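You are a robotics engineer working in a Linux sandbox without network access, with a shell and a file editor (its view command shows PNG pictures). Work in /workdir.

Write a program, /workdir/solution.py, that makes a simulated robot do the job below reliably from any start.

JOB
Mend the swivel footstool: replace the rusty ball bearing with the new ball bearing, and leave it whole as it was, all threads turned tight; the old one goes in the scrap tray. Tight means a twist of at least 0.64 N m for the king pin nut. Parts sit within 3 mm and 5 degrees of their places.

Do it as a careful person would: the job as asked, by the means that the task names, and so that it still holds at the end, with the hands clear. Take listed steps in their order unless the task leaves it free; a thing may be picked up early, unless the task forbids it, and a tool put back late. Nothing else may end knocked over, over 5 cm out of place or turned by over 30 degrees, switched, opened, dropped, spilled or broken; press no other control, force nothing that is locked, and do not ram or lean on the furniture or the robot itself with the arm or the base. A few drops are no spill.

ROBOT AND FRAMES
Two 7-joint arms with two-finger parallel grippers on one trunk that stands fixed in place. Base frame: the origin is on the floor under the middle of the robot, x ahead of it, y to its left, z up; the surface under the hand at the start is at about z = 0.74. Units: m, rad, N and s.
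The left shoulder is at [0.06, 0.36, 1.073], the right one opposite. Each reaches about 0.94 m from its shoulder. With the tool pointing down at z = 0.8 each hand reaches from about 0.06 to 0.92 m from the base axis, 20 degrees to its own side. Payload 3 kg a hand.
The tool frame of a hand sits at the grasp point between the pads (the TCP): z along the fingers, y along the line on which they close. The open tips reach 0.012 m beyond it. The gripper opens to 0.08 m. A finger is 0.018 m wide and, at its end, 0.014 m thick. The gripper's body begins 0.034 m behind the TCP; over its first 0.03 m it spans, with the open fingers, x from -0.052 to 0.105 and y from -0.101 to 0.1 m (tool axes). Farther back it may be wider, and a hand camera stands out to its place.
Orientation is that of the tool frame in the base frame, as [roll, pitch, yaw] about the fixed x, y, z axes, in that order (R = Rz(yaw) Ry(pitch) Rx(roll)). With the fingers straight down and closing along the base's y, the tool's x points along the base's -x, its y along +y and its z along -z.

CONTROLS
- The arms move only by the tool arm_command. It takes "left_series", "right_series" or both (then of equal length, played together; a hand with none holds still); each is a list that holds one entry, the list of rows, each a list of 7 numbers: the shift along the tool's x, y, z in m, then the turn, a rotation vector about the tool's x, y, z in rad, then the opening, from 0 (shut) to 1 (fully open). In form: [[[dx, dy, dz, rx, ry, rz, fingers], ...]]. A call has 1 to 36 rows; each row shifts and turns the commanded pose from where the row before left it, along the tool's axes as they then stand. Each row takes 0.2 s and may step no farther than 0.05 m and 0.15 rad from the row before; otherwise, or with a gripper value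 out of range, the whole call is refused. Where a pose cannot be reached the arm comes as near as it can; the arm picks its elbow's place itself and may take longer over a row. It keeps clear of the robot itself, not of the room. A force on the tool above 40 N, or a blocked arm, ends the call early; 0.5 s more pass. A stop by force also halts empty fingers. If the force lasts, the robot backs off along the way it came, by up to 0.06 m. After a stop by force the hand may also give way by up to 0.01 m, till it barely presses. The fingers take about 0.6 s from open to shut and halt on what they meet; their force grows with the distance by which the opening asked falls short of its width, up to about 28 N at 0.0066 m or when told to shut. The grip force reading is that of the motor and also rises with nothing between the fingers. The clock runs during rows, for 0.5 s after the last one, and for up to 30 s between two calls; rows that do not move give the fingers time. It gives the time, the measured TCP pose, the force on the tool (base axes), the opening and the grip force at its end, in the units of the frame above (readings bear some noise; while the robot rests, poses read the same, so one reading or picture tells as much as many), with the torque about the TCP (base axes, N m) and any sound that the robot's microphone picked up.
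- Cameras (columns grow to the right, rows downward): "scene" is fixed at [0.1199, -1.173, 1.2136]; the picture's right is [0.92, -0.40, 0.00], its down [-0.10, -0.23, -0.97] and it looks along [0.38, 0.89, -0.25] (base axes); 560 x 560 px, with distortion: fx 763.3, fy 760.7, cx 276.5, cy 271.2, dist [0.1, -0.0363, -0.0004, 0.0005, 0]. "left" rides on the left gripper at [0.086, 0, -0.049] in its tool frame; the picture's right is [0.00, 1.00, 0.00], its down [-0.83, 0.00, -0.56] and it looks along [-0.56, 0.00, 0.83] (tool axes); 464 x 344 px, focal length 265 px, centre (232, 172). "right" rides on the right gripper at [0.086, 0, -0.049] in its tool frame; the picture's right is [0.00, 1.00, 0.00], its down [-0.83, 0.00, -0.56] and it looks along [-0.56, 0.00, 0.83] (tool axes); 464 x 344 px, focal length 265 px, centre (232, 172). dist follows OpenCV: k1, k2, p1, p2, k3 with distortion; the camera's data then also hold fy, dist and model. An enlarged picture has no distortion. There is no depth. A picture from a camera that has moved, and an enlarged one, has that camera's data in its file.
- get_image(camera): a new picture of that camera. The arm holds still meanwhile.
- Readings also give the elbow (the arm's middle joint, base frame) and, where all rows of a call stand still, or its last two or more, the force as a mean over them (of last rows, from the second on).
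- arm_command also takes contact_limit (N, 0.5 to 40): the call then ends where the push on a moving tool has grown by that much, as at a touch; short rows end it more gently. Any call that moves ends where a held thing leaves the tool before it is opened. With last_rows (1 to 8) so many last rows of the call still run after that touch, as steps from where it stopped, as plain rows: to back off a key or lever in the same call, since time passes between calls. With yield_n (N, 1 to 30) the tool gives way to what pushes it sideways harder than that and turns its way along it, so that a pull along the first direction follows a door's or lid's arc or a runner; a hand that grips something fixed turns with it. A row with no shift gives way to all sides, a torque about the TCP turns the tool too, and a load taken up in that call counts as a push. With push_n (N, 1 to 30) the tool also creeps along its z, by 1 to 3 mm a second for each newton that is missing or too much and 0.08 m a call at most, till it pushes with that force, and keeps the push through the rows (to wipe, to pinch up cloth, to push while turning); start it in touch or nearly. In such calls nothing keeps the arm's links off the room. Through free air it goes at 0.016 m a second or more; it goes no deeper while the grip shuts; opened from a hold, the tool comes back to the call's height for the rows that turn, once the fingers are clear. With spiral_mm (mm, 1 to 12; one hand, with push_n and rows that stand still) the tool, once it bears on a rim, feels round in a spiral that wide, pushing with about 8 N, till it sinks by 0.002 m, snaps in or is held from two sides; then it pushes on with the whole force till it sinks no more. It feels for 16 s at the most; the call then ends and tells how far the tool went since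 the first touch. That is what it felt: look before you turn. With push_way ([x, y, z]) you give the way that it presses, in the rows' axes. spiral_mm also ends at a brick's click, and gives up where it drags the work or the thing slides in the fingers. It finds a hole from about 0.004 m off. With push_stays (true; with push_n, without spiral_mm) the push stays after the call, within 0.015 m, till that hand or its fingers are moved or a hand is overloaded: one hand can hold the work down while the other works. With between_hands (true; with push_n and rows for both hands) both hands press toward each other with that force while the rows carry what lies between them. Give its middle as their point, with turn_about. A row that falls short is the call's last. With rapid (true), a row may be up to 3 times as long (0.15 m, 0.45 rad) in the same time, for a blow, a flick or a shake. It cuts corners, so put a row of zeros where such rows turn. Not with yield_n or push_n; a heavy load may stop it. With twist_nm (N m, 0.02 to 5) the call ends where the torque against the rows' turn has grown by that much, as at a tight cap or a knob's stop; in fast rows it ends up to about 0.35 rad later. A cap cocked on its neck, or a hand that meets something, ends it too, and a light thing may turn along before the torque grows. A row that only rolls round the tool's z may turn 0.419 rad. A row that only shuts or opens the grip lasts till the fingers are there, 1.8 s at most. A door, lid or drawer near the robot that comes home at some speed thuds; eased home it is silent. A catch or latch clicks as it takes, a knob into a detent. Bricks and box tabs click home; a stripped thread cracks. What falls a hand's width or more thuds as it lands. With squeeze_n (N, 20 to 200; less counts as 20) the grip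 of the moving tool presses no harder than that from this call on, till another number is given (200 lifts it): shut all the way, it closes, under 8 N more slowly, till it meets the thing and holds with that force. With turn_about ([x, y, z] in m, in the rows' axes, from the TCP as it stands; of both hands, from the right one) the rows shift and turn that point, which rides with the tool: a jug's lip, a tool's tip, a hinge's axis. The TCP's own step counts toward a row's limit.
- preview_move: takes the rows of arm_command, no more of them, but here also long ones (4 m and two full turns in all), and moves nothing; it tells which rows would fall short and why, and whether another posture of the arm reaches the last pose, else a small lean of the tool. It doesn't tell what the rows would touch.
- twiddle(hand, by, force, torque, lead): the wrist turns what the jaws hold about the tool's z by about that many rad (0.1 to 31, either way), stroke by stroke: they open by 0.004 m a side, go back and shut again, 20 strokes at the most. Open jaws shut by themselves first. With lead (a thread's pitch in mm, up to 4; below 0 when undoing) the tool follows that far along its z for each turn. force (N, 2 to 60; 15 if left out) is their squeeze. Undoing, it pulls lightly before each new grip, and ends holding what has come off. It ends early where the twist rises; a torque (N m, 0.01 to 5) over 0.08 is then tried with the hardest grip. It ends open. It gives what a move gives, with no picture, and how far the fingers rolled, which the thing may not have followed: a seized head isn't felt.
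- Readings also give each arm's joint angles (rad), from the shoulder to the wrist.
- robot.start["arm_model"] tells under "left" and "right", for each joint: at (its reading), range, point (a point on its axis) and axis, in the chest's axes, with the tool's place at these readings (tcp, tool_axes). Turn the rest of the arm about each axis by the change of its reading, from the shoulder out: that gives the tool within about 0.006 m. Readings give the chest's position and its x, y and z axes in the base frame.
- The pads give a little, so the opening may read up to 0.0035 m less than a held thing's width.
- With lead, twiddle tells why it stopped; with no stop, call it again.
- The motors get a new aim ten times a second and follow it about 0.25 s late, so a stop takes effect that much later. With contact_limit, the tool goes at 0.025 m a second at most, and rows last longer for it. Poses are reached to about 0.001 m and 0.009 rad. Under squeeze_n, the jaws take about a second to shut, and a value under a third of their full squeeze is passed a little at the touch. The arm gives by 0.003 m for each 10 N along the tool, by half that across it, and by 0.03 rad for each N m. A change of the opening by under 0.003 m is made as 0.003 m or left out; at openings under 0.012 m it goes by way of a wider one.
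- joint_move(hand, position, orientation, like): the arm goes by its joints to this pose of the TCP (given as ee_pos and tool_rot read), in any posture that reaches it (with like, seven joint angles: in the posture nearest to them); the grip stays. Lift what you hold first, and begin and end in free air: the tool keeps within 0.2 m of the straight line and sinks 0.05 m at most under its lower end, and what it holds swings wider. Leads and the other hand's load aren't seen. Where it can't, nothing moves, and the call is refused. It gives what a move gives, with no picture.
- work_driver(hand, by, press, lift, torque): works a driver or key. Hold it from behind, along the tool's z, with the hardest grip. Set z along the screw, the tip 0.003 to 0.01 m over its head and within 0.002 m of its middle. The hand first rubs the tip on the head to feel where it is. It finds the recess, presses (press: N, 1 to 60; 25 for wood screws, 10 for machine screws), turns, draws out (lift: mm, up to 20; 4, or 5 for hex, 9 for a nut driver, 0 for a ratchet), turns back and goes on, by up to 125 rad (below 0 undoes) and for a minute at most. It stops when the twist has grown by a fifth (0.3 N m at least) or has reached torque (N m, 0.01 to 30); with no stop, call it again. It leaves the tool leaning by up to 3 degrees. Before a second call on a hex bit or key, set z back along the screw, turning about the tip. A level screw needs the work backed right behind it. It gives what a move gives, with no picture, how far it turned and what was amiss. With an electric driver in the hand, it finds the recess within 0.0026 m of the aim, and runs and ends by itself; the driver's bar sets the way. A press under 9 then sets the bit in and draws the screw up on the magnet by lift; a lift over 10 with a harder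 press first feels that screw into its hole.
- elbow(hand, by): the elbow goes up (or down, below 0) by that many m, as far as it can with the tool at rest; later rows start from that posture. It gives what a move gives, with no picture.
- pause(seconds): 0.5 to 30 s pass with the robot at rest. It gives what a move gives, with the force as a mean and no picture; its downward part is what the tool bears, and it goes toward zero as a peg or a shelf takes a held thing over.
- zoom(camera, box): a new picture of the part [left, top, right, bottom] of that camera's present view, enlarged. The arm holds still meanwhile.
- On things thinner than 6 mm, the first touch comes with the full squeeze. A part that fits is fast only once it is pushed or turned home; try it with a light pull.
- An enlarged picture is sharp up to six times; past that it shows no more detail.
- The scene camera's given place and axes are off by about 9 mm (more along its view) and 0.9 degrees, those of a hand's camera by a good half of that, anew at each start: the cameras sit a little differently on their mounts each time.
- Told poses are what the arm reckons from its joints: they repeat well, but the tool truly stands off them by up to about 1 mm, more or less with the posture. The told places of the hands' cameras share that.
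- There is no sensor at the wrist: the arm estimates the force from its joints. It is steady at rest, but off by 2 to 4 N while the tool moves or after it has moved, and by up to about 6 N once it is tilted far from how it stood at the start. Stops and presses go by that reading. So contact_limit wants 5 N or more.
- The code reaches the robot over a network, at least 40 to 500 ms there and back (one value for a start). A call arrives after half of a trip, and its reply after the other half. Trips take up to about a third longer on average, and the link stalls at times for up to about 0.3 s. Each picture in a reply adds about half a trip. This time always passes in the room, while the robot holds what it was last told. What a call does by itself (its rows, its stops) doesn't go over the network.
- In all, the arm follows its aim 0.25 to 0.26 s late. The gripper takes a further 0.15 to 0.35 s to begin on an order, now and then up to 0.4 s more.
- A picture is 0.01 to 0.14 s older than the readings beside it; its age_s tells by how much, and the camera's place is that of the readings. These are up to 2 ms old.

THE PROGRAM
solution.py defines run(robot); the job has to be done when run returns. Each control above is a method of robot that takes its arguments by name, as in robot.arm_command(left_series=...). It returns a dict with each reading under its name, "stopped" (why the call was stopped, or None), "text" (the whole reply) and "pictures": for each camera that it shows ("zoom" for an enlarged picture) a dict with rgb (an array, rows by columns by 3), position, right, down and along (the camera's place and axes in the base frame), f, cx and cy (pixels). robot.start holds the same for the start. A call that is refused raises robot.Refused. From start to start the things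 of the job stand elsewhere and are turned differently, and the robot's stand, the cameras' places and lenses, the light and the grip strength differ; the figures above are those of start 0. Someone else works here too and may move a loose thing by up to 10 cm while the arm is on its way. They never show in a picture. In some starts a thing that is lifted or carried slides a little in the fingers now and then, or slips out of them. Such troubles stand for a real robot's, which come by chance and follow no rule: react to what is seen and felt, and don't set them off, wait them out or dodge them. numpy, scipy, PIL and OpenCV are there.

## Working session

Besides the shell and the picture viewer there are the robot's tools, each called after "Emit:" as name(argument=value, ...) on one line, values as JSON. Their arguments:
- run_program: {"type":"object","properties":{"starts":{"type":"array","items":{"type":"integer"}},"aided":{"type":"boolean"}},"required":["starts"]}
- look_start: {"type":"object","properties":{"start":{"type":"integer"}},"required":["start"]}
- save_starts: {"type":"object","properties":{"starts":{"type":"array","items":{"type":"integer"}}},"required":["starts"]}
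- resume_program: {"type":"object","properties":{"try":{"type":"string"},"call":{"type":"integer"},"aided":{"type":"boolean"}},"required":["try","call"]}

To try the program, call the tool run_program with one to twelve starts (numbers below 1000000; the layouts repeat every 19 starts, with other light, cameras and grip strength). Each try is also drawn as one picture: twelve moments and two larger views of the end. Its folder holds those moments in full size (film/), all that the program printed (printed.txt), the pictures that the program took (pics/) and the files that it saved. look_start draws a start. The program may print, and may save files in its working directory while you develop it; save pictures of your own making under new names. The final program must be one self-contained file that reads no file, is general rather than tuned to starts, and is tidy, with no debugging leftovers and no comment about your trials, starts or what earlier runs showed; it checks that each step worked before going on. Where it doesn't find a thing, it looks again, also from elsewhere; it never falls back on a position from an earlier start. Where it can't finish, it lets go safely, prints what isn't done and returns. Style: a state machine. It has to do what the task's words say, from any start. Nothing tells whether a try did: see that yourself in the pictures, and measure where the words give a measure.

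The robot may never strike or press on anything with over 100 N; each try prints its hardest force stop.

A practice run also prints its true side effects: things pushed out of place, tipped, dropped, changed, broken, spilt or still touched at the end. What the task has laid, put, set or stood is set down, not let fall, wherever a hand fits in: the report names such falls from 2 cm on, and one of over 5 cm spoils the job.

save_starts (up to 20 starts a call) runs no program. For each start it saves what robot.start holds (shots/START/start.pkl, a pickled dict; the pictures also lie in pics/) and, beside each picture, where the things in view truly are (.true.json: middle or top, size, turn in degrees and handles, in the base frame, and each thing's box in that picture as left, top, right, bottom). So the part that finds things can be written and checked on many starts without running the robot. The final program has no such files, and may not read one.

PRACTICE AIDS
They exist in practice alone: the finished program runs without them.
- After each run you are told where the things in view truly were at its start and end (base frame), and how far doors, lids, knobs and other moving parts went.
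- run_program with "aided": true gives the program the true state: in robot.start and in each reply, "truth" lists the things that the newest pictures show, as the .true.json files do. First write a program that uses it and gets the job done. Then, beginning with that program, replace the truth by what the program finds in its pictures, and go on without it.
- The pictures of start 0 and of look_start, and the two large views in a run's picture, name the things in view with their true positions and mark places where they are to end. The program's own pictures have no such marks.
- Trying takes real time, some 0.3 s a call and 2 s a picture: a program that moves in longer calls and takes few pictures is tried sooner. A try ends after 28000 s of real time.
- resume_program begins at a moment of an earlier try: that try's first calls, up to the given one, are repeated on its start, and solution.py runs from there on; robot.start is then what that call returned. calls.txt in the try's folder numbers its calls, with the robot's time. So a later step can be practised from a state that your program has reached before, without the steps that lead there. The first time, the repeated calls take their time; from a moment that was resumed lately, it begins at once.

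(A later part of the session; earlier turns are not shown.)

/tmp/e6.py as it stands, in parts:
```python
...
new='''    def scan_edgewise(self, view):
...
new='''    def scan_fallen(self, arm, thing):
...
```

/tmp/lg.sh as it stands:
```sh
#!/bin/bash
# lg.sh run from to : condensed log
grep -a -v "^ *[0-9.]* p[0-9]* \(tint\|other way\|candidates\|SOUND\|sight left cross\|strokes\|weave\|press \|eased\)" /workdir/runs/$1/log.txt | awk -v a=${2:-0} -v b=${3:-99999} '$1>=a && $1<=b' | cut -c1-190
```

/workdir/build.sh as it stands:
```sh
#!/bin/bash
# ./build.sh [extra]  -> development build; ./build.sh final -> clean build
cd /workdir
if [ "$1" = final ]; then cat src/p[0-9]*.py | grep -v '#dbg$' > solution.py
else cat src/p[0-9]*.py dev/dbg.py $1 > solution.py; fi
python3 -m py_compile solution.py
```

```bash
cd /workdir; for d in runs/055_start*; do echo "== $d"; grep -a -E " strokes | twists | slid \[|BINDS|UNWIND |SHORT|STUCK" $d/log.txt | cut -c1-190 | awk '{ $1=$1; print }' | uniq -f2 ; done 2>&1 | head -150
```

```text
== runs/055_start1001
235.1 p47 strokes [(48, 18), (-12, 45)] failed 0 of 0
288.1 p50 twists [0. 0.77 1.43 1.33 1.12 1.08 1.11] to 18.0° right [-3.5 -8.1 33.5] widths [0. 0.4 0.4 0.7 0.2 0.2]
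289.7 p51 slid [-0.85 1.31]
303.6 p52 strokes [(47, 18), (-13, 45)] failed 0 of 0
310.9 p53 strokes [(-1, 45)] failed 0 of 0
363.9 p55 twists [0. 1.11 0.82 0.54 0.55 0.32 0.35 0.25 0.3 0.29 0.27 0.33 0.31 0.18 0.24] to 45.0° right [-0.7 -4.1 32.1] widths [0. 0. 0. 0. 0. 0. 0. 0. 0. 0. 0. 0. 0. 0.]
366.0 p56 slid [-0.98 1.21]
1073.6 p102 UNWIND left (578.4 256.6 942.5|138.1° t0.4) [-0.65 0.18 0.85 2.27 -0.19 0.76 -3.54]
1136.2 p104 UNWIND left (576.4 255.7 938.1|136.9° t0.4) [-0.71 0.2 0.91 2.28 -0.25 0.74 -3.52]
1199.2 p110 strokes [(-33, -18), (27, -50)] failed 0 of 0
1203.2 p111 strokes [(-32, -18), (28, -50)] failed 0 of 0
1253.2 p113 twists [0. 0.4 0.63 0.84 1. 1.1 1.16 1.29] to 18.0° right [-4.5 -5.6 34.8] widths [0. 0. 0. 0. 0.2 0.2 0.4]
1254.9 p114 slid [0.94 0.85]
== runs/055_start1005
288.5 p52 strokes [(21, 45), (-39, 45)] failed 0 of 0
294.8 p53 strokes [(20, 45), (-40, 45)] failed 0 of 0
367.1 p55 twists [ 0. 0.44 1.04 1.05 1.19 0.79 0.73 0.54 0.42 0.11 0.03 -0.13 -0.01 0.01 -0.03] to 45.0° right [-0.1 -0.7 29. ] widths [0. 0.4 0.4 0.4 0.4 0.4 0.2 0. 0. 0.
368.3 p56 slid [-2.36 1.48]
1204.8 p109 strokes [(-22, -28), (38, -50)] failed 0 of 0
1266.4 p112 twists [0. 0.3 0.51 0.81 0.53 0.93 1.09 0.99 1.31 1.33] to 24.1° right [-7.9 -6.9 31.8] widths [0. 0. 0.2 0.2 0.4 0.4 0.6 0.6 0.7]
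1268.5 p113 slid [1.16 1.04]
== runs/055_start1007
286.2 p47 strokes [(-46, 45), (14, 45)] failed 0 of 0
621.1 p73 UNWIND left (440.2 480.0 1060.3|-0.0° t0.2) [ 0.38 -0.56 -0.64 2.54 -0.36 1.09 -0.01]
653.7 p77 strokes [(48, 16), (-12, 45)] failed 0 of 0
662.2 p78 strokes [(47, 16), (-13, 45)] failed 0 of 0
712.4 p80 twists [0. 0.75 1.21 1.31 1.15 1.02] to 16.2° right [-8. -5.5 33.8] widths [0. 0.1 0.2 0.2 0.1]
714.1 p81 slid [-0.1 2.16]
729.9 p82 strokes [(46, 16), (-14, 45)] failed 0 of 0
729.9 p82 UNWIND right (415.6 3.5 966.1|45.5° t0.1) [-0.09 0.04 0.89 2.33 -0.05 0.79 0.04]
742.8 p83 strokes [(-3, 45)] failed 0 of 0
808.2 p85 twists [0. 0.55 1.06 0.9 0.65 0.32 0.17 0.28 0.14 0.14 0.2 0.16 0.17 0.03 0.04] to 45.0° right [-5.1 -2.4 32.5] widths [0. 0.2 0.1 0. 0. 0. 0. 0. 0. 0. 0. 0. 0. 0.
809.8 p86 slid [0.55 1.69]
1522.7 p124 UNWIND left (580.7 161.6 942.6|127.4° t0.7) [-0.55 0.33 0.94 2.17 -0.35 0.81 -3.46]
1640.8 p130 strokes [(-4, -48), (56, -50)] failed 0 of 0
1705.8 p133 twists [0. 0.36 0.66 0.74 1.03 0.97 1. 1.2 1.28 1.27] to 22.3° right [-6.8 -1. 33.3] widths [0. 0. 0.1 0.1 0.2 0.2 0.2 0.2 0.4]
1707.8 p134 slid [1.12 0.12]
== runs/055_start1010
171.0 p44 strokes [(-43, 45), (17, 45)] failed 0 of 0
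228.9 p47 twists [0. 0.37 1.38 1.2 1.48 1.18 1.01 0.75 0.62 0.19 0.25 0.28 0.23 0.14 0.31] to 45.0° right [ 4.4 3.3 31.9] widths [0. 0. 0.2 0.5 0.2 0.2 0. 0. 0. 0. 0. 0. 0. 0.
230.2 p48 slid [0.4 1.79]
480.3 p55 UNWIND left (605.2 281.6 933.3|132.4° t0.5) [ 1.34 0.59 -1.26 2.15 0.72 0.94 1.97]
945.5 p92 strokes [(-30, -22), (30, -50)] failed 0 of 0
952.4 p93 strokes [(-30, -20), (30, -50)] failed 0 of 0
995.1 p95 twists [0. 0.45 0.69 0.79 0.83 1.06 1.19 1.14] to 20.0° right [-5. -2. 33.1] widths [0. 0. 0. 0. 0. 0.2 0.2]
996.7 p96 slid [1.14 1.3 ]
== runs/055_start1024
195.1 p46 strokes [(20, 45), (-40, 45)] failed 0 of 0
261.6 p49 twists [0. 0.78 1.41 1.38 1.32 1.02 0.72 0.68 0.46 0.26 0.09 0.07 0.06 0.02 0.08] to 45.0° right [ 1.3 -4.6 31.7] widths [0.2 0.2 0.2 0.2 0.2 0.2 0.2 0.2 0.2 0. 0. 0. 0. 0.
262.8 p50 slid [-1.94 0.33]
970.7 p94 strokes [(-21, -30), (39, -50)] failed 0 of 0
976.5 p95 strokes [(-22, -30), (38, -50)] failed 0 of 0
1023.5 p97 twists [0. 0.54 0.89 0.83 1.18 1.1 1.2 1.25 1.31] to 18.9° right [ 0.8 -0.5 30.2] widths [0. 0. 0. 0. 0. 0.2 0.2 0.2]
1025.9 p98 slid [0.75 1.11]
== runs/055_start1025
268.7 p51 strokes [(30, 45)] failed 0 of 0
328.1 p54 twists [ 0. 0.82 1.62 1.43 1.24 0.98 0.78 0.65 0.51 0.22 0.15 0.2 -0.04 0.17 0.2 ] to 45.0° right [-8.7 -6.6 31.4] widths [0. 0. 0. 0. 0. 0. 0. 0. 0. 0. 0. 0. 0. 0
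329.4 p55 slid [-1.53 0.94]
863.3 p90 UNWIND left (459.7 334.2 1049.8|-3.7° t24.1) [ 1.06 -0.28 -0.94 2.26 -0.17 1.48 0.18]
1195.6 p112 strokes [(41, -26)] failed 0 of 0
1203.7 p113 strokes [(40, -26)] failed 0 of 0
1254.3 p115 twists [0. 0.37 0.9 0.99 1.04 0.89 1.07 1.23 1.34] to 17.2° right [ 0. 3.9 31. ] widths [0. 0. 0. 0. 0. 0. 0. 0.]
1256.0 p116 slid [-0.33 1.21]
== runs/055_start1026
211.5 p47 strokes [(-46, 45), (14, 45)] failed 0 of 0
253.8 p50 twists [0. 0.34 1.26 1.45 1.13 1.13] to 17.2° right [ 5.1 6.6 31.1] widths [0.2 0.9 1.1 1.3 1.5]
255.4 p51 slid [-0.09 4.09]
267.2 p52 strokes [(12, 45), (-48, 45)] failed 0 of 1
273.5 p53 strokes [(20, 40), (-40, 45)] failed 0 of 1
318.4 p55 twists [0. 0.72 1.3 1.29 1.17 0.76 0.7 0.64 0.29 0.38 0.32 0.32 0.34] to 39.6° right [-3.2 -4.7 34. ] widths [0.2 0.2 0.6 0.4 0.2 0.2 0.2 0.2 0. 0. 0. 0. ]
319.6 p56 slid [-1.87 2.32]
938.1 p101 UNWIND left (579.8 165.4 942.0|144.3° t0.1) [-0.85 0.6 1.28 2.14 -0.73 0.95 -2.92]
1103.6 p108 strokes [(21, -50)] failed 0 of 0
1148.9 p111 twists [0. 0.62 0.88 0.81 0.84 1.11 1.28 1.19 1.2 1.37] to 22.3° right [-1.3 3. 33.7] widths [0. 0. 0.2 0.2 0.2 0.2 0.2 0.2 0.2]
1150.4 p112 slid [-0.44 0.5 ]
== runs/055_start1027
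221.5 p47 strokes [(31, 34), (-29, 45)] failed 0 of 0
276.9 p50 twists [0. 0.87 1.23 1.41 1.18 1.2 0.84 0.53 0.49 0.08 0.22] to 34.2° right [-4.2 -4.4 32. ] widths [0. 0.1 0.3 0.3 0.1 0. 0. 0. 0. 0. ]
278.2 p51 slid [-1.48 0.31]
1023.8 p97 strokes [(-32, -18), (28, -50)] failed 0 of 0
1027.3 p98 strokes [(-33, -18), (27, -50)] failed 0 of 0
1076.0 p100 twists [0. 0.52 0.6 0.71 1.02 0.95 0.93 1.04] to 18.0° right [-4.9 -1.1 33. ] widths [0. 0.1 0.1 0.1 0.3 0.3 0.4]
1077.8 p101 slid [1.36 0.75]
1099.5 p103 strokes [(15, -50)] failed 0 of 0
1141.7 p106 twists [0. 1. 1.32 1.58] to 6.9° right [-2. 1.9 33.6] widths [0. 0.1 0.3]
1143.3 p107 slid [0.3 1.32]
== runs/055_start1028
202.7 p46 strokes [(21, 45)] failed 0 of 0
256.4 p49 twists [0. 1.22 1.65 1.71 1.32 1.17 1.2 0.76 0.51 0.42 0.44 0.37 0.18 0.53 0.52] to 45.0° right [-1.3 -4.4 31.5] widths [0. 0. 0. 0. 0. 0. 0. 0. 0. 0. 0. 0. 0. 0.]
257.6 p50 slid [-1.69 1.54]
294.0 p52 UNWIND left (761.3 380.3 934.6|-148.9° t1.8) [-0.65 0.81 0.83 1.49 -0.61 1.14 -2.31]
995.1 p97 strokes [(39, -28)] failed 0 of 0
1002.6 p98 strokes [(38, -28)] failed 0 of 0
1044.7 p100 twists [0. 0.13 0.81 1.09 0.99 1.27 1. 1.79] to 17.2° right [ 1.1 4.1 32. ] widths [0. 0. 0. 0. 0. 0. 0.]
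1046.3 p101 slid [0.12 1.22]
== runs/055_start108
204.6 p47 strokes [(47, 20), (-13, 45)] failed 0 of 0
253.1 p50 twists [0. 0.29 1.46 1.81 1.69 1.6 1.41] to 19.8° right [-3.3 -5.8 33.2] widths [0. 0.3 0.7 0.7 0.7 0.3]
254.7 p51 slid [-0.98 0.77]
266.6 p52 strokes [(46, 20), (-14, 45)] failed 0 of 0
273.1 p53 strokes [(-2, 45)] failed 0 of 0
327.0 p55 twists [ 0. 0.33 1.1 0.92 0.64 0.55 0.28 0.08 0.26 0.32 0.18 0.13 0.16 -0.24 -0.24] to 45.0° right [-0.3 0.4 29.9] widths [0. 0.3 0.3 0. 0. 0. 0. 0. 0. 0.
328.2 p56 slid [-0.67 1.25]
1002.5 p102 UNWIND left (582.4 255.3 938.4|132.1° t0.7) [-0.72 0.24 0.93 2.25 -0.29 0.77 -3.57]
1055.6 p108 strokes [(-31, -20), (29, -50)] failed 0 of 0
1101.4 p111 twists [0. 0.35 0.74 0.87 0.98 1.04 1.23 1.21 1.26 1.36] to 20.0° right [-6.8 -5.3 33.4] widths [0. 0. 0. 0. 0.3 0.3 0.3 0.3 0.3]
1103.0 p112 slid [1.46 0.64]
== runs/055_start136
172.0 p44 strokes [(-42, 45), (18, 45)] failed 0 of 0
226.1 p47 twists [0. 0.37 1.15 1.52 1.41 1.34 1.22 1. 0.8 0.33 0.4 0.21 0.11 0.3 0.06] to 45.0° right [ 6. 3.8 32. ] widths [0. 0.5 1.2 1.2 1.2 1.2 1.2 0.7 0.7 0. 0.3 0.3 0.3 0.3
227.4 p48 slid [-0.74 3.68]
381.9 p53 UNWIND left (605.3 286.1 937.5|130.2° t0.1) [ 1.2 0.4 -1.09 2.18 0.48 0.83 2.07]
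987.4 p101 strokes [(-29, -22), (31, -50)] failed 0 of 0
990.7 p102 strokes [(-30, -22), (30, -50)] failed 0 of 0
1035.1 p104 twists [0. 0.42 0.67 0.82 0.85 1.02 1. 1.17 1.19 1.22] to 22.0° right [-3.9 -2.3 32.9] widths [0.2 0.2 0.2 0.5 0.5 0.5 0.7 0.7 0.7]
1036.7 p105 slid [1.34 1.08]
== runs/055_start95
238.7 p47 strokes [(-46, 45), (14, 45)] failed 0 of 0
243.0 p48 strokes [(-47, 45), (13, 45)] failed 0 of 0
285.2 p50 twists [0. 0.5 1.34 1.35 1.47 1.53] to 17.2° right [ 3.2 5.6 33.3] widths [0. 0.5 1.2 1.5 1.7]
287.1 p51 slid [0.15 4.47]
300.3 p52 strokes [(11, 45), (-49, 45)] failed 0 of 1
308.5 p53 strokes [(18, 41), (-42, 45)] failed 0 of 1
360.9 p55 twists [0. 0.39 1.36 1.24 1.21 1.1 0.71 0.46 0.31 0.32 0.25 0.3 0.25 0.2 ] to 41.4° right [-3.3 -1.8 34. ] widths [0. 0.5 0.5 0.5 0.5 0.3 0.3 0. 0. 0. 0. 0. 0. ]
362.2 p56 slid [-1.58 2.93]
920.8 p93 UNWIND left (579.8 163.7 941.4|144.6° t0.4) [-0.62 0.36 1. 2.16 -0.41 0.83 -3.12]
1089.4 p100 strokes [(22, -50)] failed 0 of 0
1144.9 p103 twists [0. 0.65 0.92 1.09 1.15 1.07 1.18 1.29 1.49] to 17.2° right [-1.4 4.6 31.4] widths [0. 0. 0. 0. 0. 0.3 0.3 0.3]
1146.6 p104 slid [0.17 1.05]
```

```bash
cd /workdir; grep -a -E "STATE|SETBACK|twiddle" runs/055_start1007/log.txt | cut -c1-200
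```

```text
   0.0 p0 STATE survey call 4 real 6 rss 91
  50.9 p16 STATE study_spanner call 36 real 133 rss 107
  85.9 p22 STATE study_seat call 49 real 189 rss 113
 116.3 p29 STATE lift_seat call 64 real 254 rss 115
 158.8 p32 STATE study_nut call 82 real 362 rss 119
 204.3 p41 STATE loosen_nut call 106 real 439 rss 119
 283.8 p46 STATE loosen_nut call 137 real 579 rss 119
 291.7 p47 SETBACK the spanner slipped out of the fingers 
 291.7 p47 STATE recover call 140 real 599 rss 119
 540.3 p71 STATE tidy call 190 real 1097 rss 138
 603.9 p71 STATE recover call 209 real 1221 rss 138
 629.8 p74 STATE tidy call 222 real 1259 rss 138
 629.8 p74 STATE loosen_nut call 222 real 1259 rss 138
 651.2 p76 STATE loosen_nut call 232 real 1291 rss 138
 728.5 p81 STATE loosen_nut call 267 real 1540 rss 138
 728.5 p81 STATE loosen_nut call 267 real 1540 rss 138
 823.2 p86 STATE unscrew_nut call 315 real 1855 rss 138
 905.2 p89 twiddle -8.0 (581.6 161.6 891.1|-75.3° t0.1) 0.0266 0.0 None -7.994 4
 912.8 p90 STATE unscrew_nut call 339 real 2038 rss 138
 992.7 p91 twiddle -16.0 (580.9 161.6 893.4|0.8° t0.5) 0.0266 0.0 None -16.005 7
1000.2 p92 STATE unscrew_nut call 348 real 2234 rss 138
1069.7 p93 twiddle -16.0 (580.8 161.9 901.2|80.0° t0.5) 0.0166 18.6 it has come off its thread and is still held -13.963 5
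1092.6 p95 STATE strip_pin call 365 real 2420 rss 138
1131.0 p98 STATE strip_pin call 382 real 2485 rss 178
1168.2 p101 STATE strip_pin call 400 real 2536 rss 178
1188.3 p102 STATE scrap_bearing call 408 real 2558 rss 178
1251.7 p108 STATE scrap_bearing call 441 real 2642 rss 178
1251.7 p108 STATE stack_pin call 441 real 2642 rss 178
1301.8 p112 STATE stack_pin call 465 real 2709 rss 178
1347.5 p116 STATE stack_pin call 490 real 2778 rss 178
1392.2 p120 STATE stack_pin call 512 real 2845 rss 178
1392.2 p120 STATE start_nut call 512 real 2845 rss 178
1446.6 p123 STATE start_nut call 534 real 2976 rss 178
1451.6 p123 STATE run_nut_down call 537 real 2983 rss 178
1519.1 p124 twiddle 16.0 (581.5 161.6 893.3|127.4° t0.7) 0.0274 0.1 None 16.005 6
1536.0 p125 STATE run_nut_down call 551 real 3160 rss 178
1611.7 p126 twiddle 15.011793349814825 (581.4 161.1 889.9|19.4° t0.5) 0.0271 0.1 the twist at the wrist rose to the torque asked for 14.259 8
1619.1 p127 STATE tighten_nut call 561 real 3343 rss 178
1638.3 p129 STATE tighten_nut call 570 real 3371 rss 178
1732.5 p135 STATE return_spanner call 617 real 3651 rss 178
1806.2 p140 STATE return_spanner call 648 real 3757 rss 178
1806.2 p140 STATE fit_seat call 648 real 3757 rss 178
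1868.6 p145 STATE swivel_seat call 680 real 3856 rss 178
1876.3 p146 STATE swivel_seat call 685 real 3873 rss 178
1876.3 p146 STATE finish call 685 real 3873 rss 178
```

```bash
cd /workdir; /tmp/lg.sh 055_start1007 286 652 | cut -c1-230
```

```text
 286.2 p47 grip spanner (-82.1 -2.8 -4.8|-179.8° t2.0) q0.94 slide [0.3 0.6 0. ] 1.8° w 0.0173 TRUE(437 12 929 -46.0° tilt 1)
 291.7 p47 left STOP stopped in row 19 (left hand): the held thing left the tool; the commanded pose is now the measured one (561.5 120.4 940.5|-88.2° t1.2) [-0.7 -0.7  0.6]
 291.7 p47 SETBACK the spanner slipped out of the fingers 
 291.7 p47 STATE recover call 140 real 599 rss 119
 302.0 p49 sight left spanner (592.3 45.8 738.5|-99.3° t0.8) q0.34 off [-0.3 -1.8  0.4] TRUE(566 68 823 78.0° tilt 86)
 302.0 p50 sight left spanner (726.6 -68.1 752.3|78.7° t41.2) q0.62 off [11.3 -3.4 -7.8] TRUE(566 68 823 78.0° tilt 86)
 302.0 p51 sight left spanner (630.4 254.9 690.4|72.6° t20.6) q0.34 off [ 1.2 -1.7 -1.9] TRUE(566 68 823 78.0° tilt 86)
 347.3 p53 sight left spanner (538.0 251.7 761.0|131.4° t68.2) q0.42 off [  1.9   6.6 -15.3] TRUE(566 68 823 78.0° tilt 86)
 347.3 p54 sight left spanner (538.6 251.4 758.5|130.1° t67.7) q0.40 off [  2.5   6.3 -17.8] TRUE(566 68 823 78.0° tilt 86)
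 393.2 p56 sight left spanner (684.7 176.2 722.4|15.3° t31.3) q0.36 off [-1.9 -0.6  3.4] TRUE(566 68 823 78.0° tilt 86)
 433.5 p58 sight left spanner (587.2 132.1 837.6|-67.1° t49.7) q0.36 off [-1.2  2.3  5.1] TRUE(566 68 823 78.0° tilt 86)
 433.5 p59 sight left spanner (597.7 103.5 767.4|-77.7° t25.9) q0.38 off [-1.1  3.5 -1.1] TRUE(566 68 823 78.0° tilt 86)
 433.5 p60 sight left spanner (605.1 69.3 710.8|-121.0° t28.7) q0.34 off [  1.1  -9.  -16.3] TRUE(566 68 823 78.0° tilt 86)
 479.6 p62 sight left spanner (548.9 0.9 729.8|-110.7° t17.4) q0.28 off [ 3.3 -1.4  6.9] TRUE(566 68 823 78.0° tilt 86)
 479.6 p63 sight left spanner (567.9 162.5 943.4|48.1° t77.6) q0.35 off [-4.4 -3.   7.8] TRUE(566 68 823 78.0° tilt 86)
 479.6 p64 sight left spanner (623.3 169.0 738.2|1.5° t46.0) q0.40 off [-3.2 -0.2  4.2] TRUE(566 68 823 78.0° tilt 86)
 479.6 p65 sight left spanner (628.8 168.3 732.7|65.1° t29.0) q0.32 off [-1.5  0.   3.6] TRUE(566 68 823 78.0° tilt 86)
 479.6 p66 sight left spanner (580.3 -16.9 885.5|-94.3° t28.3) q0.35 off [-0.8  5.9  3.7] TRUE(566 68 823 78.0° tilt 86)
 516.6 p68 sight left spanner (703.6 107.1 738.3|37.2° t1.8) q0.43 off [0.8 2.  3.6] TRUE(566 68 823 78.0° tilt 86)
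 516.6 p69 sight left spanner (577.5 128.2 888.6|27.5° t93.3) q0.81 off [ 4.4 -0.8 -5.1] TRUE(566 68 823 78.0° tilt 86)
 533.5 p70 sight left spanner (584.7 130.2 870.8|28.4° t92.4) q0.73 off [  7.3   1.9 -17.8] TRUE(566 68 823 78.0° tilt 86)
 533.5 p70 both views (574.0 128.8 892.9|26.9° t94.0) [0.81 0.82] low -0.2
 540.3 p71 STATE tidy call 190 real 1097 rss 138
 540.3 p71 pinch right (573.5 126.2 895.9|79.8° t0.0) along -4 of (574.0 128.8 892.9|26.9° t94.0)
 563.7 p71 lowered False -1.3 tips 142.5
 565.9 p71 closed on spanner 0.0067 30.6 (2.6 -0.1 -1.7|-52.6° t93.9) [-0.1 -3.4  3.8]
 579.4 p71 peek 202 [([0.385, -0.232, 0.906], 73.0, 90)]
 595.9 p71 arc 191 of 195 (458.2 0.9 785.1|72.4° t0.8) [-2.4 -0.9  3.1]
 598.3 p71 laid out stopped in row 7 (right hand): the force on the tool changed by as much as was asked; the commanded pose now lies on the row's line, as far along as the tool got (459.5 3
 603.9 p71 STATE recover call 209 real 1221 rss 138
 612.5 p73 sight right spanner (473.3 -1.1 748.9|72.8° t1.6) q0.90 off [-0.1 -0.4 -0.3] TRUE(445 -88 745 72.0° tilt 179)
 621.1 p73 UNWIND left (440.2 480.0 1060.3|-0.0° t0.2) [ 0.38 -0.56 -0.64  2.54 -0.36  1.09 -0.01]
 623.4 p73 UNWINDING left (580.2 359.9 1119.7|-0.0° t0.2) [ 0.58 -0.14 -0.56  2.08 -0.07  1.18  0.06]
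 625.8 p73 UNWOUND left (580.2 359.7 1100.0|0.0° t0.4) [-0.03 -0.11  0.03  2.12  0.    1.12  0.  ]
 629.8 p74 STATE tidy call 222 real 1259 rss 138
 629.8 p74 STATE loosen_nut call 222 real 1259 rss 138
 638.3 p76 sight left spanner (472.8 -0.3 747.0|72.8° t0.2) q0.95 off [-0.5  0.8  0.6] TRUE(445 -88 745 72.0° tilt 179)
 646.1 p76 lowered False 0.7 tips 2.2
 648.1 p76 closed on spanner 0.0173 30.9 (-82.6 3.2 -8.2|179.7° t0.3) [-1.6 -1.1 -0.1]
 651.2 p76 STATE loosen_nut call 232 real 1291 rss 138
```

View /workdir/runs/055_start1007/film.png

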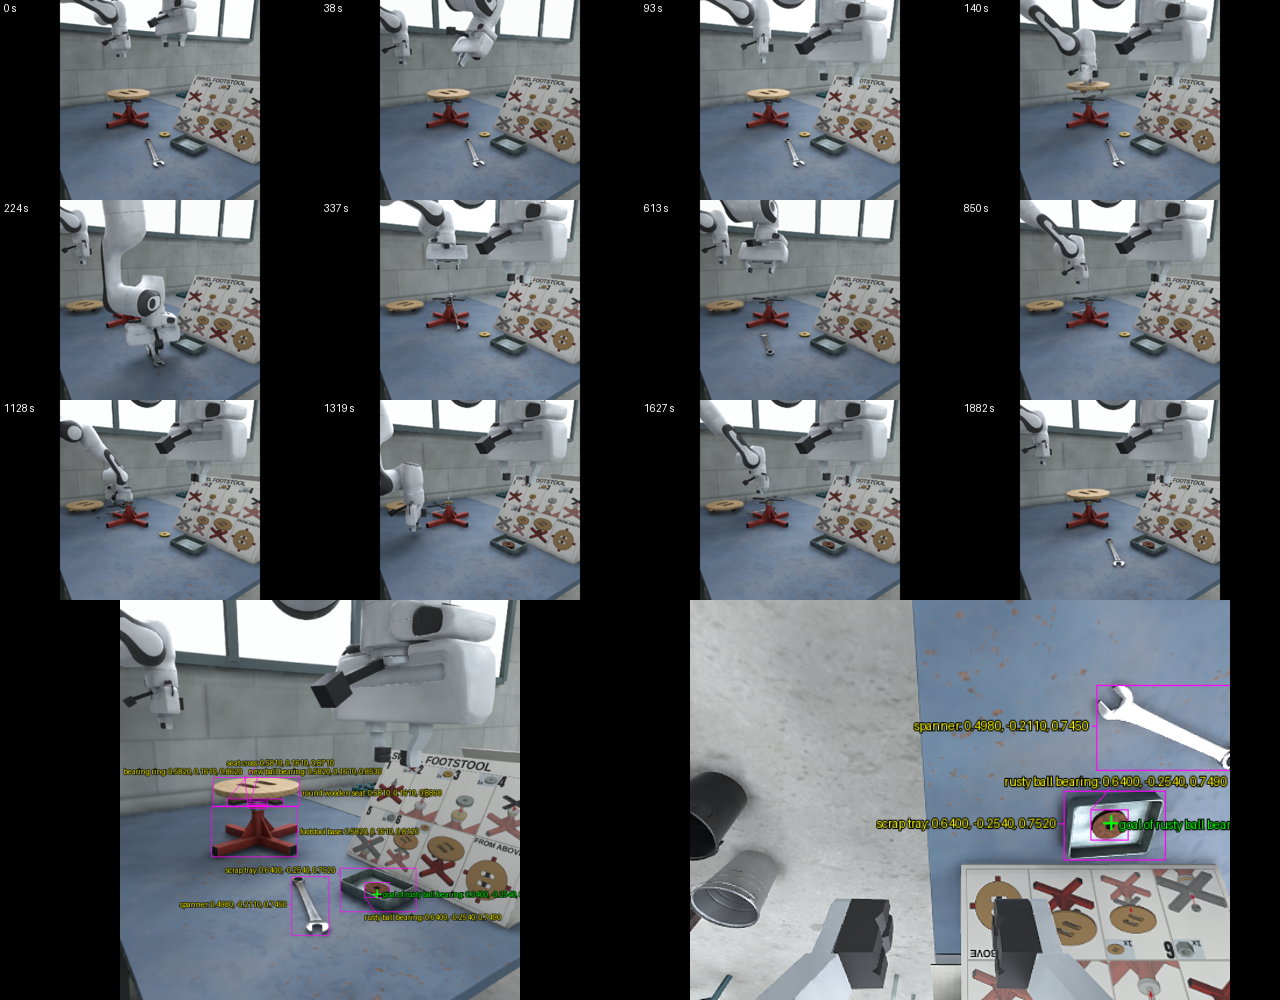

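```bash
cd /workdir; rm -rf /tmp/src_055; cp -r src /tmp/src_055; ./build.sh final; python3 dev/lint.py | tail -4; grep -n -i "dbg\|log(\|truth\|open(\|_peek\|_checkpoint\|_resume\|_state(" solution.py; grep -n -i "trial\|start [0-9]\|earlier run" solution.py; md5sum solution.py; wc -l solution.py; cp solution.py /tmp/solution_056_final.py
```

```text
unused globals {'run'}
unused methods set() unused attrs set()
unknown attrs {'FULL_OPENING', 'TOOL_AXES', 'MIDDLE', 'WRIST_BEHIND', 'CELL', 'WRIST_ASIDE'}
long []
771:    logs = np.log(np.asarray(colours, np.float32) + 8.0)
795:        logs = np.log(colours + 8.0)
831:    def is_open(self, points):
1258:        return thing.lowest(place) > TABLE - slack and self.table.is_open(transform(place, thing.shape.points))
1266:            if 0.165 < np.ptp(along) < 0.225 and np.median(np.abs(across)) < 0.0023 and self.table.is_open(points):
508:        trial, mount = expected @ from_twist(values[:6]), values[6:] if camera else None
510:            ((e.view.project(transform(trial, e.points), mount) - e.pixels) * e.normals).sum(1) / e.noise
1633:        self.finger_trials = 0
1816:        if len(self.failed_strokes) >= 2 * (self.finger_trials + 1):
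1817:            self.finger_trials += 1
59f3067e6b0a197e2716d74c2a0517ae  solution.py
2365 solution.py
```

```bash
cd /workdir; sed -i 's/finger_trials/finger_checks/g' src/p6_job.py; ./build.sh final; python3 dev/lint.py | tail -3; rm -rf /tmp/src_056; cp -r src /tmp/src_056; cp solution.py /tmp/solution_056_final.py; md5sum solution.py
```

```text
unused methods set() unused attrs set()
unknown attrs {'TOOL_AXES', 'MIDDLE', 'WRIST_BEHIND', 'FULL_OPENING', 'CELL', 'WRIST_ASIDE'}
long []
b3e3f8446c75d48db409a641b69890a6  solution.py
```

Emit:
run_program(starts=[1012,1013,1014,1015,1016,1017,1018,1019,1020,1021,1022,1023])

```text
start 1012: the program ran to its end; ended at 1303 s after 571 calls; force stops 0; side effects: none; picture: runs/056_start1012/film.png
truly, at the start (base frame, m): footstool base middle [0.77, 0.299, 0.812], turned -82.0 degrees; new ball bearing middle [0.767, -0.019, 0.745], turned -123.0 degrees; bearing ring middle [0.77, 0.299, 0.862], turned -82.0 degrees; seat cross middle [0.77, 0.299, 0.871], turned -82.0 degrees; round wooden seat middle [0.77, 0.299, 0.886], turned -82.0 degrees; rusty ball bearing middle [0.77, 0.299, 0.853], turned -82.0 degrees; swivel scrap top [0.769, -0.163, 0.744], turned -115.0 degrees; spanner middle [0.618, -0.084, 0.745], turned -79.0 degrees
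truly, at the end (base frame, m): footstool base middle [0.769, 0.298, 0.812], turned -82.0 degrees; new ball bearing middle [0.769, 0.298, 0.853], turned -130.0 degrees; bearing ring middle [0.769, 0.298, 0.862], turned -107.0 degrees; seat cross middle [0.768, 0.297, 0.871], turned -82.0 degrees; round wooden seat middle [0.768, 0.298, 0.886], turned -82.0 degrees; king pin nut middle [0.769, 0.298, 0.88], turned 50.0 degrees; rusty ball bearing middle [0.771, -0.164, 0.749], turned 175.0 degrees; swivel scrap top [0.769, -0.163, 0.744], turned -115.0 degrees
The footstool is mended.

start 1013: the program ran to its end; ended at 1100 s after 536 calls; force stops 0; side effects: none; picture: runs/056_start1013/film.png
truly, at the start (base frame, m): footstool base middle [0.579, 0.332, 0.812], turned -44.0 degrees; new ball bearing middle [0.632, 0.056, 0.745], turned -81.0 degrees; seat cross middle [0.579, 0.332, 0.871], turned -44.0 degrees; round wooden seat middle [0.579, 0.332, 0.886], turned -44.0 degrees; swivel scrap top [0.64, -0.137, 0.744], turned -97.0 degrees; spanner middle [0.51, -0.007, 0.745], turned -79.0 degrees; scrap tray middle [0.64, -0.137, 0.752], turned -97.0 degrees; leaflet middle [0.837, -0.138, 0.873], turned -95.0 degrees
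truly, at the end (base frame, m): footstool base middle [0.575, 0.334, 0.812], turned -43.0 degrees; bearing ring middle [0.576, 0.334, 0.862], turned -79.0 degrees; seat cross middle [0.576, 0.334, 0.871], turned -43.0 degrees; round wooden seat middle [0.576, 0.334, 0.886], turned -43.0 degrees; rusty ball bearing middle [0.639, -0.137, 0.749], turned -50.0 degrees; swivel scrap top [0.64, -0.137, 0.744], turned -97.0 degrees
The footstool is mended.

start 1014: the program ran to its end; ended at 1262 s after 613 calls; force stops 0; side effects: none; picture: runs/056_start1014/film.png
truly, at the start (base frame, m): footstool base middle [0.585, 0.172, 0.812], turned -20.0 degrees; new ball bearing middle [0.69, -0.076, 0.745], turned -119.0 degrees; seat cross middle [0.585, 0.172, 0.871], turned -20.0 degrees; round wooden seat middle [0.585, 0.172, 0.886], turned -20.0 degrees; king pin nut middle [0.585, 0.172, 0.88], turned -20.0 degrees; swivel scrap top [0.692, -0.275, 0.744], turned -99.0 degrees; spanner middle [0.578, -0.211, 0.745], turned -86.0 degrees
truly, at the end (base frame, m): footstool base middle [0.583, 0.172, 0.812], turned -19.0 degrees; bearing ring middle [0.583, 0.172, 0.862], turned -112.0 degrees; seat cross middle [0.584, 0.173, 0.871], turned -20.0 degrees; round wooden seat middle [0.584, 0.173, 0.886], turned -19.0 degrees; king pin nut middle [0.583, 0.172, 0.88], turned 102.0 degrees; rusty ball bearing middle [0.693, -0.275, 0.749], turned -100.0 degrees; swivel scrap top [0.692, -0.275, 0.744], turned -99.0 degrees; spanner middle [0.579, -0.212, 0.745], turned -87.0 degrees
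Trying again, since the cross slipped out of the fingers.
Trying again, since the cross slipped out of the fingers.
The footstool is mended.

start 1015: the program ran to its end; ended at 1252 s after 620 calls; force stops 0; side effects: none; picture: runs/056_start1015/film.png
truly, at the start (base frame, m): footstool base middle [0.589, 0.23, 0.812], turned -43.0 degrees; new ball bearing middle [0.599, -0.096, 0.745], turned -106.0 degrees; bearing ring middle [0.589, 0.23, 0.862], turned -43.0 degrees; seat cross middle [0.589, 0.23, 0.871], turned -43.0 degrees; round wooden seat middle [0.589, 0.23, 0.886], turned -43.0 degrees; king pin nut middle [0.589, 0.23, 0.88], turned -43.0 degrees; rusty ball bearing middle [0.589, 0.23, 0.853], turned -43.0 degrees; swivel scrap top [0.645, -0.206, 0.744], turned -90.0 degrees; spanner middle [0.507, -0.103, 0.745], turned -81.0 degrees; scrap tray middle [0.645, -0.206, 0.752], turned -90.0 degrees
truly, at the end (base frame, m): footstool base middle [0.584, 0.231, 0.812], turned -42.0 degrees; new ball bearing middle [0.585, 0.231, 0.853], turned -89.0 degrees; bearing ring middle [0.585, 0.231, 0.862], turned -59.0 degrees; seat cross middle [0.585, 0.231, 0.871], turned -42.0 degrees; round wooden seat middle [0.586, 0.23, 0.886], turned -42.0 degrees; rusty ball bearing middle [0.644, -0.206, 0.749], turned -121.0 degrees; swivel scrap top [0.645, -0.206, 0.744], turned -90.0 degrees
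Trying again, since the spanner slipped out of the fingers.
The footstool is mended.

start 1016: the program ran to its end; ended at 1428 s after 607 calls; force stops 0; side effects: none; picture: runs/056_start1016/film.png
truly, at the start (base frame, m): footstool base middle [0.682, 0.331, 0.812], turned -91.0 degrees; new ball bearing middle [0.793, 0.135, 0.745], turned -85.0 degrees; seat cross middle [0.682, 0.331, 0.871], turned -91.0 degrees; round wooden seat middle [0.682, 0.331, 0.886], turned -91.0 degrees; swivel scrap top [0.737, -0.062, 0.744], turned -93.0 degrees; spanner middle [0.613, -0.03, 0.745], turned -82.0 degrees; scrap tray middle [0.737, -0.062, 0.752], turned -93.0 degrees; leaflet middle [0.949, -0.054, 0.873], turned -91.0 degrees
truly, at the end (base frame, m): footstool base middle [0.681, 0.331, 0.812], turned -91.0 degrees; bearing ring middle [0.682, 0.331, 0.862], turned -109.0 degrees; seat cross middle [0.681, 0.33, 0.871], turned -92.0 degrees; round wooden seat middle [0.681, 0.33, 0.886], turned -92.0 degrees; king pin nut middle [0.681, 0.331, 0.88], turned 57.0 degrees; rusty ball bearing middle [0.736, -0.062, 0.749], turned -157.0 degrees; swivel scrap top [0.737, -0.062, 0.744], turned -93.0 degrees
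Trying again, since the fingers missed the rusty bearing.
Trying again, since the rusty bearing is not where it was.
The footstool is mended.

start 1017: the program ran to its end; ended at 1472 s after 641 calls; force stops 0; side effects: none; picture: runs/056_start1017/film.png
truly, at the start (base frame, m): footstool base middle [0.64, 0.352, 0.812], turned -121.0 degrees; new ball bearing middle [0.699, 0.08, 0.745], turned -105.0 degrees; seat cross middle [0.64, 0.352, 0.871], turned -121.0 degrees; round wooden seat middle [0.64, 0.352, 0.886], turned -121.0 degrees; king pin nut middle [0.64, 0.352, 0.88], turned -121.0 degrees; swivel scrap top [0.755, -0.107, 0.744], turned -104.0 degrees; spanner middle [0.579, 0.014, 0.745], turned -117.0 degrees
truly, at the end (base frame, m): footstool base middle [0.625, 0.344, 0.812], turned -119.0 degrees; bearing ring middle [0.626, 0.344, 0.862], turned -119.0 degrees; seat cross middle [0.626, 0.344, 0.871], turned -121.0 degrees; round wooden seat middle [0.626, 0.344, 0.886], turned -121.0 degrees; rusty ball bearing middle [0.756, -0.107, 0.749], turned 24.0 degrees; swivel scrap top [0.755, -0.107, 0.744], turned -104.0 degrees
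Trying again, since the rusty bearing slipped out of the fingers.
Trying again, since the rusty bearing is not where it was.
Trying again, since the spanner slipped out of the fingers.
Trying again, since the jaw did not go onto the nut.
The footstool is mended.

start 1018: the program ran to its end; ended at 1320 s after 565 calls; force stops 0; side effects: none; picture: runs/056_start1018/film.png
truly, at the start (base frame, m): footstool base middle [0.684, 0.239, 0.812], turned -82.0 degrees; new ball bearing middle [0.624, -0.063, 0.745], turned -105.0 degrees; seat cross middle [0.684, 0.239, 0.871], turned -82.0 degrees; round wooden seat middle [0.684, 0.239, 0.886], turned -82.0 degrees; king pin nut middle [0.684, 0.239, 0.88], turned -82.0 degrees; swivel scrap top [0.708, -0.272, 0.744], turned -91.0 degrees; spanner middle [0.497, -0.076, 0.745], turned -66.0 degrees
truly, at the end (base frame, m): footstool base middle [0.682, 0.238, 0.812], turned -82.0 degrees; bearing ring middle [0.683, 0.239, 0.862], turned -83.0 degrees; seat cross middle [0.683, 0.238, 0.871], turned -81.0 degrees; round wooden seat middle [0.684, 0.238, 0.886], turned -81.0 degrees; rusty ball bearing middle [0.707, -0.272, 0.749], turned -161.0 degrees; swivel scrap top [0.708, -0.272, 0.744], turned -91.0 degrees
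Trying again, since the fingers came down on top of the seat.
Trying again, since the seat is not where it was.
The footstool is mended.

start 1019: the program ran to its end; ended at 1364 s after 666 calls; force stops 0; side effects: none; picture: runs/056_start1019/film.png
truly, at the start (base frame, m): footstool base middle [0.683, 0.345, 0.812], turned -93.0 degrees; new ball bearing middle [0.755, 0.023, 0.745], turned -76.0 degrees; seat cross middle [0.683, 0.345, 0.871], turned -93.0 degrees; round wooden seat middle [0.683, 0.345, 0.886], turned -93.0 degrees; swivel scrap top [0.737, -0.114, 0.744], turned -110.0 degrees; spanner middle [0.59, 0.031, 0.745], turned -106.0 degrees
truly, at the end (base frame, m): footstool base middle [0.681, 0.344, 0.812], turned -93.0 degrees; bearing ring middle [0.682, 0.344, 0.862], turned -95.0 degrees; seat cross middle [0.681, 0.344, 0.871], turned -95.0 degrees; round wooden seat middle [0.681, 0.344, 0.886], turned -94.0 degrees; king pin nut middle [0.681, 0.344, 0.88], turned -127.0 degrees; rusty ball bearing middle [0.735, -0.113, 0.749], turned 154.0 degrees; swivel scrap top [0.737, -0.114, 0.744], turned -110.0 degrees
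Trying again, since the spanner slipped out of the fingers.
Trying again, since the spanner slipped out of the fingers.
The footstool is mended.

start 1020: the program ran to its end; ended at 1299 s after 606 calls; force stops 0; side effects: none; picture: runs/056_start1020/film.png
truly, at the start (base frame, m): footstool base middle [0.584, 0.255, 0.812], turned -39.0 degrees; new ball bearing middle [0.701, -0.005, 0.745], turned -67.0 degrees; bearing ring middle [0.584, 0.255, 0.862], turned -39.0 degrees; seat cross middle [0.584, 0.255, 0.871], turned -39.0 degrees; round wooden seat middle [0.584, 0.255, 0.886], turned -39.0 degrees; swivel scrap top [0.661, -0.247, 0.744], turned -98.0 degrees; spanner middle [0.487, -0.126, 0.745], turned -80.0 degrees; scrap tray middle [0.661, -0.247, 0.752], turned -98.0 degrees; leaflet middle [0.873, -0.224, 0.873], turned -92.0 degrees
truly, at the end (base frame, m): footstool base middle [0.582, 0.255, 0.812], turned -39.0 degrees; bearing ring middle [0.582, 0.255, 0.862], turned -72.0 degrees; seat cross middle [0.583, 0.256, 0.871], turned -40.0 degrees; round wooden seat middle [0.583, 0.256, 0.886], turned -39.0 degrees; king pin nut middle [0.582, 0.255, 0.88], turned 111.0 degrees; rusty ball bearing middle [0.661, -0.249, 0.749], turned -112.0 degrees; swivel scrap top [0.661, -0.247, 0.744], turned -98.0 degrees; scrap tray middle [0.661, -0.247, 0.752], turned -98.0 degrees
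The footstool is mended.

start 1021: the program ran to its end; ended at 1408 s after 595 calls; force stops 0; side effects: none; picture: runs/056_start1021/film.png
truly, at the start (base frame, m): footstool base middle [0.685, 0.153, 0.812], turned -62.0 degrees; new ball bearing middle [0.613, -0.14, 0.745], turned -52.0 degrees; seat cross middle [0.685, 0.153, 0.871], turned -62.0 degrees; round wooden seat middle [0.685, 0.153, 0.886], turned -62.0 degrees; king pin nut middle [0.685, 0.153, 0.88], turned -62.0 degrees; swivel scrap top [0.691, -0.266, 0.744], turned -106.0 degrees; spanner middle [0.528, -0.183, 0.745], turned -88.0 degrees; scrap tray middle [0.691, -0.266, 0.752], turned -106.0 degrees
truly, at the end (base frame, m): footstool base middle [0.684, 0.151, 0.812], turned -62.0 degrees; bearing ring middle [0.685, 0.151, 0.862], turned -64.0 degrees; seat cross middle [0.685, 0.152, 0.871], turned -60.0 degrees; round wooden seat middle [0.685, 0.152, 0.886], turned -61.0 degrees; king pin nut middle [0.684, 0.151, 0.88], turned 35.0 degrees; rusty ball bearing middle [0.694, -0.266, 0.749], turned -150.0 degrees; swivel scrap top [0.691, -0.266, 0.744], turned -106.0 degrees; spanner middle [0.529, -0.183, 0.745], turned -89.0 degrees
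The footstool is mended.

start 1022: the program ran to its end; ended at 1130 s after 552 calls; force stops 0; side effects: none; picture: runs/056_start1022/film.png
truly, at the start (base frame, m): footstool base middle [0.797, 0.282, 0.812], turned 12.0 degrees; new ball bearing middle [0.764, 0.039, 0.745], turned -112.0 degrees; seat cross middle [0.797, 0.282, 0.871], turned 12.0 degrees; round wooden seat middle [0.797, 0.282, 0.886], turned 12.0 degrees; swivel scrap top [0.74, -0.116, 0.744], turned -108.0 degrees; spanner middle [0.626, -0.05, 0.745], turned -94.0 degrees
truly, at the end (base frame, m): footstool base middle [0.797, 0.282, 0.812], turned 12.0 degrees; bearing ring middle [0.798, 0.282, 0.862], turned -15.0 degrees; seat cross middle [0.798, 0.281, 0.871], turned 13.0 degrees; round wooden seat middle [0.798, 0.281, 0.886], turned 12.0 degrees; king pin nut middle [0.797, 0.282, 0.88], turned 118.0 degrees; rusty ball bearing middle [0.738, -0.116, 0.749], turned -89.0 degrees; swivel scrap top [0.74, -0.116, 0.744], turned -108.0 degrees
The footstool is mended.

start 1023: the program ran to its end; ended at 1182 s after 544 calls; force stops 0; side effects: none; picture: runs/056_start1023/film.png
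truly, at the start (base frame, m): footstool base middle [0.634, 0.318, 0.812], turned -50.0 degrees; new ball bearing middle [0.7, 0.045, 0.745], turned -82.0 degrees; bearing ring middle [0.634, 0.318, 0.862], turned -50.0 degrees; seat cross middle [0.634, 0.318, 0.871], turned -50.0 degrees; round wooden seat middle [0.634, 0.318, 0.886], turned -50.0 degrees; king pin nut middle [0.634, 0.318, 0.88], turned -50.0 degrees; rusty ball bearing middle [0.634, 0.318, 0.853], turned -50.0 degrees; swivel scrap top [0.707, -0.099, 0.744], turned -91.0 degrees; spanner middle [0.551, -0.016, 0.745], turned -60.0 degrees; scrap tray middle [0.707, -0.099, 0.752], turned -91.0 degrees
truly, at the end (base frame, m): footstool base middle [0.633, 0.318, 0.812], turned -49.0 degrees; new ball bearing middle [0.633, 0.318, 0.853], turned -88.0 degrees; bearing ring middle [0.633, 0.318, 0.862], turned -81.0 degrees; seat cross middle [0.633, 0.318, 0.871], turned -49.0 degrees; round wooden seat middle [0.634, 0.318, 0.886], turned -49.0 degrees; king pin nut middle [0.633, 0.318, 0.88], turned 55.0 degrees; rusty ball bearing middle [0.705, -0.098, 0.749], turned -123.0 degrees; swivel scrap top [0.707, -0.099, 0.744], turned -91.0 degrees
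The footstool is mended.
```

```bash
cd /workdir; ls runs/056_start1017 runs/056_start1017/film; python3 - <<'E'
from PIL import Image, ImageDraw
import glob
ims=[]
for s in range(1012,1024):
    f=sorted(glob.glob(f'runs/056_start{s}/film/*'))
    f=[x for x in f if x.endswith('.png')]
    im=Image.open(f[-1]).convert('RGB').resize((420,420))
    ImageDraw.Draw(im).text((5,5),f'{s} {f[-1].split("/")[-1]}',fill=(255,255,0))
    ims.append(im)
M=Image.new('RGB',(420*4,420*3))
for i,im in enumerate(ims): M.paste(im,(420*(i%4),420*(i//4)))
M.save('/tmp/ends.png')
E
md5sum solution.py
```

```text
runs/056_start1017:
calls.txt
film
film.png
pics
printed.txt
solution.py

runs/056_start1017/film:
00_0s.png
01_39s.png
02_80s.png
03_122s.png
04_171s.png
05_236s.png
06_426s.png
07_658s.png
08_909s.png
09_1107s.png
10_1296s.png
11_1472s.png
b3e3f8446c75d48db409a641b69890a6  solution.py
```

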